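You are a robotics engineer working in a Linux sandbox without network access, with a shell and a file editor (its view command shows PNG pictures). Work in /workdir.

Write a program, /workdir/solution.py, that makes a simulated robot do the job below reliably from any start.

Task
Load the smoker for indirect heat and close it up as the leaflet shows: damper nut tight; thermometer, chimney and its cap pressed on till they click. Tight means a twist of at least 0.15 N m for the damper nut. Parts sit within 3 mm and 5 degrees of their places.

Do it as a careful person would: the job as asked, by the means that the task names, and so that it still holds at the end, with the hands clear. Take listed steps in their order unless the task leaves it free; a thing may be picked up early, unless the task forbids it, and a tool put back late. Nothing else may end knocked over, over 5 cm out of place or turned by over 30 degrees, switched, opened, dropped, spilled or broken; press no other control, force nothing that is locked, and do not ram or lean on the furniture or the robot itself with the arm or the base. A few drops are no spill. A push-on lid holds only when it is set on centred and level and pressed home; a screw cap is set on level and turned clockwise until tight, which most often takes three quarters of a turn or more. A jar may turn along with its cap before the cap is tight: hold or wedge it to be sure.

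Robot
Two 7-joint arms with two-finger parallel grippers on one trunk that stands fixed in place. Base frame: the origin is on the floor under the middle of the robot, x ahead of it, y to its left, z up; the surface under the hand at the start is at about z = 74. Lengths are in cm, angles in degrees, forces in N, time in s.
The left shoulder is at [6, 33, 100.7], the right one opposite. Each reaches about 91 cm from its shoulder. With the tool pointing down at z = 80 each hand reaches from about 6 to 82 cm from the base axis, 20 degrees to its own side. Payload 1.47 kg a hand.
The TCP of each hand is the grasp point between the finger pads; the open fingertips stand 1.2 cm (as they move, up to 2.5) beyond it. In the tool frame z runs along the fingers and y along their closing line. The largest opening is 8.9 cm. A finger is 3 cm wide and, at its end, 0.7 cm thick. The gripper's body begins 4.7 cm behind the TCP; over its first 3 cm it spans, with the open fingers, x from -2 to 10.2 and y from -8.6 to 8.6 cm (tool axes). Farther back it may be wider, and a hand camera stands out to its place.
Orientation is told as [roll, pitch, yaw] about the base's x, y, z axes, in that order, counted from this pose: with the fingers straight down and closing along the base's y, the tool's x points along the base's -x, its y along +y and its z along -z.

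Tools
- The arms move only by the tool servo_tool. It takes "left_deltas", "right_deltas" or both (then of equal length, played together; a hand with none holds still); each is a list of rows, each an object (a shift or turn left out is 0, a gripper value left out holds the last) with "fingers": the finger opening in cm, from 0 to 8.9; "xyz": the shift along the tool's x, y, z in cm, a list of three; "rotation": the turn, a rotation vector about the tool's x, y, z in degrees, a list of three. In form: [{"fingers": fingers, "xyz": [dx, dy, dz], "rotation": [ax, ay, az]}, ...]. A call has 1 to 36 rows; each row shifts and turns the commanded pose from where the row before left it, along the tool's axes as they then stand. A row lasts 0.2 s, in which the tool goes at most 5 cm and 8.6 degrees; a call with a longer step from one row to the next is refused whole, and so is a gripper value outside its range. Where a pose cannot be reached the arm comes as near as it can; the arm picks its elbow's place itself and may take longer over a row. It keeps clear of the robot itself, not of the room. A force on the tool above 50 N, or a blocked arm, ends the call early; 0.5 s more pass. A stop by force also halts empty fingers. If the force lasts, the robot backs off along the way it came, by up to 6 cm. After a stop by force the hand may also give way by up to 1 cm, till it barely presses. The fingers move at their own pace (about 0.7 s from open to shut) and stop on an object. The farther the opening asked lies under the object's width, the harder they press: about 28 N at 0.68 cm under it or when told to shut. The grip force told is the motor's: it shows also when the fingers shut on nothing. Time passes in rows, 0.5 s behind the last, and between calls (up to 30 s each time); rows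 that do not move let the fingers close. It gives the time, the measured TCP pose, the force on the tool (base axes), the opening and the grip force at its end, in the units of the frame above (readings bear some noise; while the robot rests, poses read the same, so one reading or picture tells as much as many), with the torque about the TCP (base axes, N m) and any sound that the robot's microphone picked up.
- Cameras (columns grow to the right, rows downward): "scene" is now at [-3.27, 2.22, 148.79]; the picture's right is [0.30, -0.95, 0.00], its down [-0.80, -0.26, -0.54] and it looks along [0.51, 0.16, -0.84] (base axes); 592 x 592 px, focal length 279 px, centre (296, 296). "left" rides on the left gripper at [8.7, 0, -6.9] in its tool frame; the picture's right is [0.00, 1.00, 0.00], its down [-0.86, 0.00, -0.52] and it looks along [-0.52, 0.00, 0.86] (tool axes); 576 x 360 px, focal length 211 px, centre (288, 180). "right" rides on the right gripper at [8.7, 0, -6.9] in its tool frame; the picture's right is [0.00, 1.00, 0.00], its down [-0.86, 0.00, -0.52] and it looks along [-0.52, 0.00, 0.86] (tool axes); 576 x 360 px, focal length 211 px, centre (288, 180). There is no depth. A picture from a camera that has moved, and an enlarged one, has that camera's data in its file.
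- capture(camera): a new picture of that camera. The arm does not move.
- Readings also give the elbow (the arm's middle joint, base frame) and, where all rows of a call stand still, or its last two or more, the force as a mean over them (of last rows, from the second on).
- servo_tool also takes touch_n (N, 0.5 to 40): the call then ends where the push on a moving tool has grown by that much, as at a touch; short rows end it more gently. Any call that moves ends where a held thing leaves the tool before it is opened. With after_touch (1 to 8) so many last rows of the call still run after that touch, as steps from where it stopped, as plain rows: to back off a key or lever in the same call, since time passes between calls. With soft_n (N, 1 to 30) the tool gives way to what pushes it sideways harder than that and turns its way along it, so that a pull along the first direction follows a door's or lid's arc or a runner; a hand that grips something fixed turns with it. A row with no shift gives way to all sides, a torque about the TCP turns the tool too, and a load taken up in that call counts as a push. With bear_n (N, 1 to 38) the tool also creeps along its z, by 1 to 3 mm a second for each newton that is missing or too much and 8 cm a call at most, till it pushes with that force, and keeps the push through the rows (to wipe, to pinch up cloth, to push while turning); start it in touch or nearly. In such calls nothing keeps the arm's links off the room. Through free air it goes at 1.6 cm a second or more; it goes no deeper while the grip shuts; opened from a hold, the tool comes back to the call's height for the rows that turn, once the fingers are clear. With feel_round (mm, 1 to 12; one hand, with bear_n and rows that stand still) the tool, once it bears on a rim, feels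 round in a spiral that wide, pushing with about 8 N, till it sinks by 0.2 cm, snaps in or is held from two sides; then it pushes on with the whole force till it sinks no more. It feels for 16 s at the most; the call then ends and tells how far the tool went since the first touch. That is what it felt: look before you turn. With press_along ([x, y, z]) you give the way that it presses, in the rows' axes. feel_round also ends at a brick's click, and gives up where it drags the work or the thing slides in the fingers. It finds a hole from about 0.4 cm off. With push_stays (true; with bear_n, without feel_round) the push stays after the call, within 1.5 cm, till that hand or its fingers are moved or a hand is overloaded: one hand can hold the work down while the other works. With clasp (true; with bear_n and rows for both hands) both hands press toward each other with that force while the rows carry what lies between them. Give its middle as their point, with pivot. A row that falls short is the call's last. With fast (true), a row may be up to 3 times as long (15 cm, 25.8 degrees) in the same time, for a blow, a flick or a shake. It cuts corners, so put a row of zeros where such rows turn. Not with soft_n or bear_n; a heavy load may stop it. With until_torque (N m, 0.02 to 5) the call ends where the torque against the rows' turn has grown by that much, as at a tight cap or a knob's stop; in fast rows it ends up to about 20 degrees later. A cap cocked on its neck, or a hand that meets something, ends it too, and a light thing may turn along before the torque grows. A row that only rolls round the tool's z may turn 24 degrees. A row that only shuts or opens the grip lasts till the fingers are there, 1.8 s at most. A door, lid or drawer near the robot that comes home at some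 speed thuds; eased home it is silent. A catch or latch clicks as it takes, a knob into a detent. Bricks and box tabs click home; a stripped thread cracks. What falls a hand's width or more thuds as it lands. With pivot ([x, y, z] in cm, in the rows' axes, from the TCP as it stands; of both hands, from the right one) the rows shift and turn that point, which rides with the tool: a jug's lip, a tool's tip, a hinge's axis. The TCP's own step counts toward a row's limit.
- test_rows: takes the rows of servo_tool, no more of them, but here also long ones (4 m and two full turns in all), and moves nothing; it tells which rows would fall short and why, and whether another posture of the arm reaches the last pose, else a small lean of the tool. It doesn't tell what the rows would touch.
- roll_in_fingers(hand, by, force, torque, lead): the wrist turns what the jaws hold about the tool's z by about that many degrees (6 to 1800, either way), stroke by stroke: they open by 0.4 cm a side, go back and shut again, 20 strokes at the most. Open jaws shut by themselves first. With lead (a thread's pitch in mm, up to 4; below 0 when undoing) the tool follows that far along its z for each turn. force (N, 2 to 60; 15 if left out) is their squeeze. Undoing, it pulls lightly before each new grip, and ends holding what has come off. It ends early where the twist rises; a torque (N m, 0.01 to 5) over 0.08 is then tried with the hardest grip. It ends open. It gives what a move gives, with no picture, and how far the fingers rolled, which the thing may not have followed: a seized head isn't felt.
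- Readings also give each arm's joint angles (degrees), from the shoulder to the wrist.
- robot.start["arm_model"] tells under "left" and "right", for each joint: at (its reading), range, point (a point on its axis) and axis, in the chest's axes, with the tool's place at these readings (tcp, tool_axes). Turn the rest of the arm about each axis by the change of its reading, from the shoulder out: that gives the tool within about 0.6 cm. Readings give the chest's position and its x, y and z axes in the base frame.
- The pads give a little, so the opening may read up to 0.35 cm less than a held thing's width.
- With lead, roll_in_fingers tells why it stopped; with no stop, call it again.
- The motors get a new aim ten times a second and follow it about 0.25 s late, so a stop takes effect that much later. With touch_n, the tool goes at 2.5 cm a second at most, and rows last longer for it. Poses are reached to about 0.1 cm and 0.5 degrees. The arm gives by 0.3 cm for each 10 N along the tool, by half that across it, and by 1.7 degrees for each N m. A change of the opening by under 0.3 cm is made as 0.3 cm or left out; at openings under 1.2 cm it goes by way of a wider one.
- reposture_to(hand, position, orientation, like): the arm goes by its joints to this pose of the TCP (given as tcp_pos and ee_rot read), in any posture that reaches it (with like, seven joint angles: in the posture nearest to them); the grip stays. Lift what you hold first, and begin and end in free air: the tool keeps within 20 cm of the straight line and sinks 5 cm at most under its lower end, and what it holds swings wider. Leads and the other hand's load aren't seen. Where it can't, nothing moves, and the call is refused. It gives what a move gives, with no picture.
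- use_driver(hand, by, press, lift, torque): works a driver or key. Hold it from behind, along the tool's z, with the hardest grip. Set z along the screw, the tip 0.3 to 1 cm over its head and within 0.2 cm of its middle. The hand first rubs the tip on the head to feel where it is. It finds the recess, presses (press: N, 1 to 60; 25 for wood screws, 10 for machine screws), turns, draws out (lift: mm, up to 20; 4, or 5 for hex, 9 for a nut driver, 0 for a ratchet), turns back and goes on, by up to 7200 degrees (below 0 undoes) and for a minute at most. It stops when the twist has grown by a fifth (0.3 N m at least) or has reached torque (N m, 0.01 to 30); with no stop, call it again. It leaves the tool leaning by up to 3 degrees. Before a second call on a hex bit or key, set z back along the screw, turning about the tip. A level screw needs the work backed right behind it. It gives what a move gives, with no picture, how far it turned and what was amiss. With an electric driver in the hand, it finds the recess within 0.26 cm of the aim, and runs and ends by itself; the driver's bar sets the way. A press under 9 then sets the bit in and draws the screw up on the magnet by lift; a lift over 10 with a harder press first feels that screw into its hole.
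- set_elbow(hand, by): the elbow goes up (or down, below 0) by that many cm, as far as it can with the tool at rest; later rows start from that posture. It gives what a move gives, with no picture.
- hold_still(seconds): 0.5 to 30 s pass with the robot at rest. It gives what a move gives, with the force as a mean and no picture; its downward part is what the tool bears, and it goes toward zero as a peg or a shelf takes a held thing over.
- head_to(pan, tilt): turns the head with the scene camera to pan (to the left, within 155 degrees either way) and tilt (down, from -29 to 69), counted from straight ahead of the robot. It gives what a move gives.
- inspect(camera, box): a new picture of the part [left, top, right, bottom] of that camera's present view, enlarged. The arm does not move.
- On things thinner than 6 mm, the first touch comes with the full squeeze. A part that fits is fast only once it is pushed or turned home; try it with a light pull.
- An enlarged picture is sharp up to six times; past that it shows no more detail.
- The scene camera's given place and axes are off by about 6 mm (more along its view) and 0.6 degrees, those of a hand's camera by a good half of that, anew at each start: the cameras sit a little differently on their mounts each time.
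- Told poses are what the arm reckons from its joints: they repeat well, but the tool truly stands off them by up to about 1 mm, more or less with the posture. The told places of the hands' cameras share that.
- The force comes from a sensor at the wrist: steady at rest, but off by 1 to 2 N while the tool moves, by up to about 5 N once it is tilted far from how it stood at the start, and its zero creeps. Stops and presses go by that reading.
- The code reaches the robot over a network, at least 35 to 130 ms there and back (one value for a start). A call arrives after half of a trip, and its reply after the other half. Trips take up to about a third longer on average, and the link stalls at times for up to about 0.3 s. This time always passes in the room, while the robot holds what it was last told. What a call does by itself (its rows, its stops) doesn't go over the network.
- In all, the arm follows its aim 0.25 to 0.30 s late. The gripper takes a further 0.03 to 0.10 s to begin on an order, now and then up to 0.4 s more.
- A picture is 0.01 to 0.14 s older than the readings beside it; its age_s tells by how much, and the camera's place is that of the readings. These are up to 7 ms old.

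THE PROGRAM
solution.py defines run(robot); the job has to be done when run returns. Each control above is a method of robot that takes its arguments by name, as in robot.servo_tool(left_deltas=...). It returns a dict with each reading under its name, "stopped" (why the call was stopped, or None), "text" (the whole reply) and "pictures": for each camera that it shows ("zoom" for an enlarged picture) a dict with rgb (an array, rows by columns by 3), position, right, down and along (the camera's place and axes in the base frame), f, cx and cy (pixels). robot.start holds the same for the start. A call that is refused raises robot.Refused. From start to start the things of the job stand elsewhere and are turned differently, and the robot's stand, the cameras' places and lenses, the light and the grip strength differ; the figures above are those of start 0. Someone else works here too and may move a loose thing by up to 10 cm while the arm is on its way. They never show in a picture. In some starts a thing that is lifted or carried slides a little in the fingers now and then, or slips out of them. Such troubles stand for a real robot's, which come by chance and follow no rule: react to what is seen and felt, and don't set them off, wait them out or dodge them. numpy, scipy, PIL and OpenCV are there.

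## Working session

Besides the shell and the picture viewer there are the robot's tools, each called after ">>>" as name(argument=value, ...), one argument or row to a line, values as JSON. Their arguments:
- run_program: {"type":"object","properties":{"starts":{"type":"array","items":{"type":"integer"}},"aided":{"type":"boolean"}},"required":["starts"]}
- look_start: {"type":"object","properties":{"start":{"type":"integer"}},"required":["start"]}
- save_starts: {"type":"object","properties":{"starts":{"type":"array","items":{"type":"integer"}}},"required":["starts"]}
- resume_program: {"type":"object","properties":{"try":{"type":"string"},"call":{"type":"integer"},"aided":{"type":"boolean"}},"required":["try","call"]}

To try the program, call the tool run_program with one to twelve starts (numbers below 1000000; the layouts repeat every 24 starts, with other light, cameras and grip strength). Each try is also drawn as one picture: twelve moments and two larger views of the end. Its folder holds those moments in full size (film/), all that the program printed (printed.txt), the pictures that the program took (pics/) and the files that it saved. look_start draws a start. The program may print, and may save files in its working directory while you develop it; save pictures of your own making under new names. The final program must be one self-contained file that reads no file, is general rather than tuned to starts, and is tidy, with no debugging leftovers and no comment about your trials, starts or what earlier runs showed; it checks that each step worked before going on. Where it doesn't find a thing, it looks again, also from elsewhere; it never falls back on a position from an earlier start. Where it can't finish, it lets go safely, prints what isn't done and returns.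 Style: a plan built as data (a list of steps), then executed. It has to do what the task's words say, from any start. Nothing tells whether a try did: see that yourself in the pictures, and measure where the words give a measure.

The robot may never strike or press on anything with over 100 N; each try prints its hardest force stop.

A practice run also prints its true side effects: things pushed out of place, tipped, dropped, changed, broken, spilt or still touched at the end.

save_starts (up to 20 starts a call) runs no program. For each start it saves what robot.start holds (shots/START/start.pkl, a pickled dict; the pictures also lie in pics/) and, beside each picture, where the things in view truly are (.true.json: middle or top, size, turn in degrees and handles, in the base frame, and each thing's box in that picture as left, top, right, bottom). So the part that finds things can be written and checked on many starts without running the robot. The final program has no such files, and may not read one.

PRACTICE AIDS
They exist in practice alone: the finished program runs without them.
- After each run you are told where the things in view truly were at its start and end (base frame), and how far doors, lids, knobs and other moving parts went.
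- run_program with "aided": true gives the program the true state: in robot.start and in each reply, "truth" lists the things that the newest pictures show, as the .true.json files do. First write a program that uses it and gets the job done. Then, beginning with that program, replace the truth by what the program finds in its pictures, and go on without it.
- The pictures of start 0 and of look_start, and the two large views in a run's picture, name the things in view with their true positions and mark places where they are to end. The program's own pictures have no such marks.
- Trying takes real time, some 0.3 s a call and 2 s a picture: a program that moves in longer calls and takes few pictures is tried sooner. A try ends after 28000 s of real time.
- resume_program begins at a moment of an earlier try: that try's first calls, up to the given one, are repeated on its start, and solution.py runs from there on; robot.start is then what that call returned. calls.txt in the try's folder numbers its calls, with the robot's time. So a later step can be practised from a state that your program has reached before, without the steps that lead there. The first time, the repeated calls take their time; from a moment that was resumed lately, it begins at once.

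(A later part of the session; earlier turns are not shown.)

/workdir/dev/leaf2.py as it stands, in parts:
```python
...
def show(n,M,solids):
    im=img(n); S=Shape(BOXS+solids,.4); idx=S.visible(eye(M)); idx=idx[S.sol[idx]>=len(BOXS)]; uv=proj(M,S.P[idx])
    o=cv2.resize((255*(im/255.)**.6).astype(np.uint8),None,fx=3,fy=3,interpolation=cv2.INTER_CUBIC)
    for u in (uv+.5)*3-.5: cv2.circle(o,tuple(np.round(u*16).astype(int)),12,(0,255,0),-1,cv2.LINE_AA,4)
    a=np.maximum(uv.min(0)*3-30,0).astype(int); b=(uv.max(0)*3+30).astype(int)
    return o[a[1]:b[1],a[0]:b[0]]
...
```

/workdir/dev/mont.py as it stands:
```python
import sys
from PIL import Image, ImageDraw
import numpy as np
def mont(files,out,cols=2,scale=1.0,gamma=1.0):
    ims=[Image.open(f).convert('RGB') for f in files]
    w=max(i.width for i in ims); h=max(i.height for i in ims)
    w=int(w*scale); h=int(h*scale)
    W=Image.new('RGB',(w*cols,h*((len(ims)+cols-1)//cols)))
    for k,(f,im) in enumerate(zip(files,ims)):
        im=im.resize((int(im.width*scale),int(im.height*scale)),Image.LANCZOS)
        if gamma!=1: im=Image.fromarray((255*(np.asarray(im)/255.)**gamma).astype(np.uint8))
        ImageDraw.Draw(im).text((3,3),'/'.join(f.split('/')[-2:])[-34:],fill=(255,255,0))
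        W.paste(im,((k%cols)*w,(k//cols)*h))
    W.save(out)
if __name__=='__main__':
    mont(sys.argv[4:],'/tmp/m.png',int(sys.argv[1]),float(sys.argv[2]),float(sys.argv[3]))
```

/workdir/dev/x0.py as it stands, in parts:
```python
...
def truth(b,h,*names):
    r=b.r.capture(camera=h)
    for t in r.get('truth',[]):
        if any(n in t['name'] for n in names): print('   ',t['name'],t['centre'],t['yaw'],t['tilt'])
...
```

View /tmp/m.png

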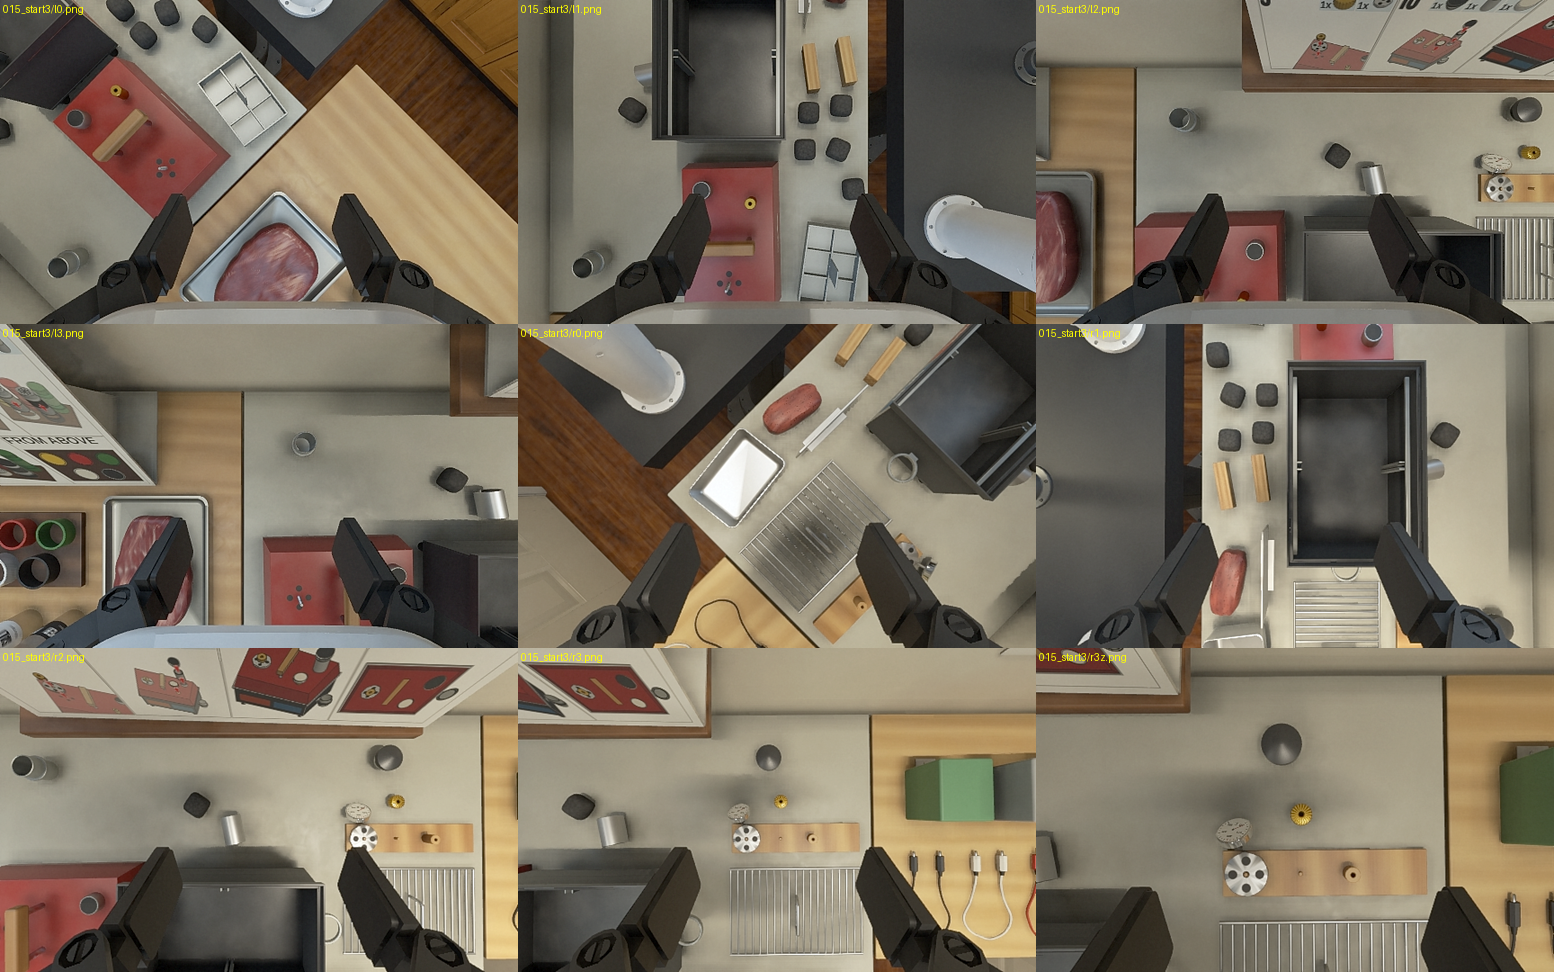

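```bash
mkdir -p /workdir/src && cd /workdir && cat > src/00_head.py <<'EOF'
"""Load the smoker for indirect heat and close it up as its leaflet shows.

The hand cameras survey the bench, and models of the parts are fitted to the edges in their
pictures. PLAN, at the end of this file, lists the steps. Each step looks at its part again, picks
a grip that suits both ends of the way, sets the part in under force control and checks the result.
Lengths are in cm, angles in degrees and forces in N; a pose is a 4 x 4 matrix.
"""
from dataclasses import dataclass, field
from functools import cached_property, lru_cache
from itertools import product
from typing import Callable, NamedTuple

import cv2
import numpy as np
from scipy.ndimage import gaussian_filter1d
from scipy.spatial import ConvexHull
from scipy.spatial.transform import Rotation

TABLE = 74.0
HANDS = {"left": 1, "right": -1}
BOTH = (1, -1)


class Setback(Exception):
    """An attempt went wrong in a way that a fresh look and another attempt may mend."""
EOF
cat > src/10_geometry.py <<'EOF'
# ---------------------------------------------------------------------------------------- geometry

def frame(x=0.0, y=0.0, z=0.0, yaw=0.0):
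    c, s = np.cos(np.radians(yaw)), np.sin(np.radians(yaw))
    return np.array([[c, -s, 0, x], [s, c, 0, y], [0, 0, 1, z], [0, 0, 0, 1.0]])


def turn(x=0.0, y=0.0, z=0.0):
    """The pose turned by a rotation vector."""
    pose = np.eye(4)
    pose[:3, :3] = cv2.Rodrigues(np.radians([x, y, z]))[0]
    return pose


def twist(motion):
    """The pose of a shift and a rotation vector; the inverse of motion_of."""
    return frame(*motion[:3]) @ turn(*motion[3:])


def motion_of(pose):
    return np.r_[pose[:3, 3], Rotation.from_matrix(pose[:3, :3]).as_rotvec(degrees=True)]


def inverse(pose):
    return np.linalg.inv(pose)


def apply(pose, points):
    return np.asarray(points) @ pose[:3, :3].T + pose[:3, 3]


def raised(pose, by):
    return frame(z=by) @ pose


def length(vectors):
    return np.linalg.norm(vectors, axis=-1)


def unit(vectors):
    return vectors / (length(vectors)[..., None] + 1e-12)


def angle_between(a, b):
    return np.degrees(np.arccos(np.clip(np.sum(unit(a) * unit(b), axis=-1), -1, 1)))


def yaw_of(pose):
    return np.degrees(np.arctan2(pose[1, 0] - pose[0, 1], pose[0, 0] + pose[1, 1]))


def block(x0, x1, y0, y1, z0, z1):
    return np.array(list(product((x0, x1), (y0, y1), (z0, z1))), float)


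def circle(radius, z, x=0.0, y=0.0, sides=32):
    a = np.arange(sides) * 2 * np.pi / sides
    return np.c_[x + radius * np.cos(a), y + radius * np.sin(a), np.full(sides, z)]


def cylinder(radius, z0, z1, x=0.0, y=0.0, sides=32):
    return np.vstack([circle(radius, z, x, y, sides) for z in (z0, z1)])


def oblong(half_x, half_y, z, radius=0.0):
    """A level rectangle with rounded corners, as a closed line."""
    arc = np.linspace(0, 90, 7) if radius else np.array([45.0])
    a = np.radians(np.concatenate([arc + 90 * k for k in range(4)]))
    sx, sy = np.repeat([1, -1, -1, 1], len(arc)), np.repeat([1, 1, -1, -1], len(arc))
    return np.c_[sx * (half_x - radius) + radius * np.cos(a),
                 sy * (half_y - radius) + radius * np.sin(a), np.full(len(a), z)]


def rod(start, end, radius):
    axis = unit(np.subtract(end, start, dtype=float))
    across = unit(np.cross(axis, (0, 0, 1) if abs(axis[2]) < 0.9 else (1, 0, 0)))
    ring = circle(radius, 0, sides=12) @ np.array([across, np.cross(axis, across), axis])
    return np.vstack([ring + start, ring + end])


def walls(section):
    """Four mitred walls round a rectangle, from the (half x, half y, z) corners of their section."""
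    return [np.array([[x * (s if end else t), y * (t if end else s), z] for x, y, z in section for t in BOTH])
            for s in BOTH for end in (True, False)]


def lump(half_x, half_y, half_z, round_up, round_about):
    """A superellipsoid that stands on z = 0."""
    def power(t, e):
        return np.sign(t) * np.abs(t) ** e
    u, v = np.meshgrid(np.radians(np.arange(0, 360, 15)), np.radians(np.arange(-80, 81, 20)))
    girth = power(np.cos(v), round_up)
    return np.stack([half_x * girth * power(np.cos(u), round_about), half_y * girth * power(np.sin(u), round_about),
                     half_z * (1 + power(np.sin(v), round_up))], axis=-1).reshape(-1, 3)


def skin(solid, spacing):
    """Points all over the surface of a convex solid."""
    points = []
    for a, b, c in solid[ConvexHull(solid).simplices]:
        n = int(max(length(b - a), length(c - a), length(c - b)) / spacing * 1.5) + 1
        i, j = np.triu_indices(n + 1)
        points.append(a + np.outer(i / n, b - a) + np.outer((j - i) / n, c - a))
    points = np.vstack([solid] + points)
    return points[np.unique(np.round(points / spacing), axis=0, return_index=True)[1]]


class Shape:
    """Convex solids, with closed lines (marks) on their level faces where holes and dials show."""

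    CREASE = np.cos(np.radians(38))

    def __init__(self, solids, marks=(), spacing=0.3):
        self.solids = solids
        self.corners = np.vstack(solids)
        self.middle = (self.corners.min(0) + self.corners.max(0)) / 2
        self.radius = length(self.corners - self.middle).max()
        self.balls = np.array([[*s.mean(0), length(s - s.mean(0)).max()] for s in solids])
        self.planes, edges = [], []
        for solid in solids:
            hull = ConvexHull(solid)
            faces = hull.equations
            self.planes.append(faces[np.unique(faces.round(4), axis=0, return_index=True)[1]])
            for i, corner in product(range(len(faces)), range(3)):
                j = hull.neighbors[i, corner]
                if j > i and faces[i, :3] @ faces[j, :3] < 0.99995:
                    edges.append((*solid[np.delete(hull.simplices[i], corner)], faces[i, :3], faces[j, :3]))
        for mark in marks:
            facing = (0, 0, 1.0 if mark[0, 2] > 0 else -1.0)
            edges += [(a, b, facing, facing) for a, b in zip(mark, np.roll(mark, 1, axis=0))]
        a, b, face_a, face_b = np.array(edges).transpose(1, 0, 2)
        counts = np.maximum(np.round(length(b - a) / spacing), 1).astype(int)
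        edge = np.repeat(np.arange(len(a)), counts)
        share = np.concatenate([(np.arange(n) + 0.5) / n for n in counts])[:, None]
        self.points = a[edge] * (1 - share) + b[edge] * share
        self.along, self.span = unit(b - a)[edge], (length(b - a) / counts)[edge]
        self.face_a, self.face_b = face_a[edge], face_b[edge]
        bend = np.sum(self.face_a * self.face_b, axis=1)
        self.sharp = (bend < self.CREASE) | (bend == 1)

    def hides(self, points, eye):
        """Which of the points this shape hides from the eye."""
        hidden = np.zeros(len(points), bool)
        rays, to_balls = eye - points, self.balls[None, :, :3] - points[:, None]
        share = np.clip(np.einsum("psk,pk->ps", to_balls, rays) / np.sum(rays ** 2, axis=1)[:, None], 0, 1)
        near = length(to_balls - share[..., None] * rays[:, None]) < self.balls[:, 3]
        for planes, close in zip(self.planes, near.T):
            index = np.flatnonzero(close & ~hidden)
            if len(index):
                a = points[index] @ planes[:, :3].T + planes[:, 3] + 0.02
                b = planes[:, :3] @ eye + planes[:, 3] + 0.02
                crossing = a / (a - b + 1e-12)
                enter = np.where(a > 0, np.where(b >= 0, 9, crossing), 0).max(1)
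                leave = np.where((a <= 0) & (b > 0), crossing, 1).min(1)
                hidden[index] = enter < leave
        return hidden

    def outline(self, eye):
        """The edge points that show from the eye, their directions and the length each stands for."""
        rays = eye - self.points
        front_a, front_b = np.sum(rays * self.face_a, axis=1) > 0, np.sum(rays * self.face_b, axis=1) > 0
        index = np.flatnonzero((front_a != front_b) | (self.sharp & front_a & front_b))
        index = index[~self.hides(self.points[index], eye)]
        grazing = unit(np.cross(self.face_a[index] + self.face_b[index], rays[index]))
        along = np.where(self.sharp[index, None], self.along[index], grazing)
        seen_length = np.abs(np.sum(self.along[index] * np.cross(unit(np.cross(rays[index], along)),
                                                                  unit(rays[index])), axis=1))
        return self.points[index], along, self.span[index] * seen_length

    @cached_property
    def hull(self):
        return self.corners[ConvexHull(self.corners).vertices]

    @cached_property
    def surface(self):
        return np.vstack([skin(solid, max(0.4, self.radius / 12)) for solid in self.solids])
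EOF
python - <<'EOF'
import pickle,numpy as np
d=pickle.load(open('/workdir/runs/015_start3/start.pkl','rb'))
print(d.keys()); 
import json
print({k:(v if k!='rgb' else v.shape) for k,v in d['pictures']['left'].items()})
print(d['arm_model']['left'])
print(json.load(open('/workdir/runs/007_start3/truth.json')).keys() if isinstance(json.load(open('/workdir/runs/007_start3/truth.json')),dict) else json.load(open('/workdir/runs/007_start3/truth.json'))[:2])
EOF
```

```text
dict_keys(['stopped', 'text', 'time_s', 'left_tcp_pos', 'left_ee_rot', 'left_contact_force', 'left_ft_torque', 'left_grip_width', 'left_gripper_force', 'left_joint angles', 'left_elbow', 'right_tcp_pos', 'right_ee_rot', 'right_contact_force', 'right_ft_torque', 'right_grip_width', 'right_gripper_force', 'right_joint angles', 'right_elbow', 'chest position', 'chest axes', 'head pan, tilt', 'pictures', 'arm_model'])
{'position': array([ 28.13,  13.56, 119.24]), 'right': array([-0.0013,  1.    , -0.    ]), 'down': array([0.8557, 0.0011, 0.5174]), 'along': array([ 5.174e-01,  7.000e-04, -8.557e-01]), 'f': 211.4, 'cx': 288.0, 'cy': 180.0, 'age_s': 0.049, 'rgb': (360, 576, 3)}
{'at': [59.57, -22.83, -20.81, 111.86, -7.97, 89.62, -139.62], 'range': [[-175.0, 175.0], [-116.0, 118.0], [-175.0, 175.0], [-3.0, 181.0], [-175.0, 175.0], [-95.0, 178.0], [-175.0, 175.0]], 'point': [[6.0, 33.0, 0.0], [6.0, 33.0, 0.0], [0.24, 42.8, 27.0], [4.14, 39.85, 28.91], [30.98, 18.47, 36.36], [30.98, 18.47, 36.36], [36.78, 13.56, 26.66]], 'axis': [[0.0, 0.0, -1.0], [0.8623, 0.5065, 0.0], [0.1965, -0.3346, -0.9216], [0.6402, 0.7557, -0.1379], [-0.7624, 0.6471, 0.0065], [0.6471, 0.7624, 0.0008], [-0.0006, -0.0005, 1.0]], 'slides': [False, False, False, False, False, False, False], 'tcp': [36.79, 13.56, 11.68], 'tool_axes': [[-1.0, -0.001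, -0.0006], [-0.001, 1.0, 0.0005], [0.0006, 0.0005, -1.0]]}
[{'name': 'smoker firebox', 'centre': [50.5, 0.6, 80.1], 'size': [32.8, 19.1, 12.3], 'yaw': -90.0, 'tilt': 0, 'foot_top_z': [74.0, 86.3]}, {'name': 'charcoal basket', 'centre': [31.8, 40.7, 77.0], 'size': [10.8, 15.5, 6.0], 'yaw': -8.0, 'tilt': 0, 'foot_top_z': [74.0, 80.0]}]
```

```bash
cd /workdir && python dev/mont.py 4 0.66 0.9 runs/015_start{0,1,2,4,5,6,7,8,9,10,11,3}/r3z.png runs/015_start{0,1,2,4,5,6,7,8}/l1.png
```

```text
(no output)
```

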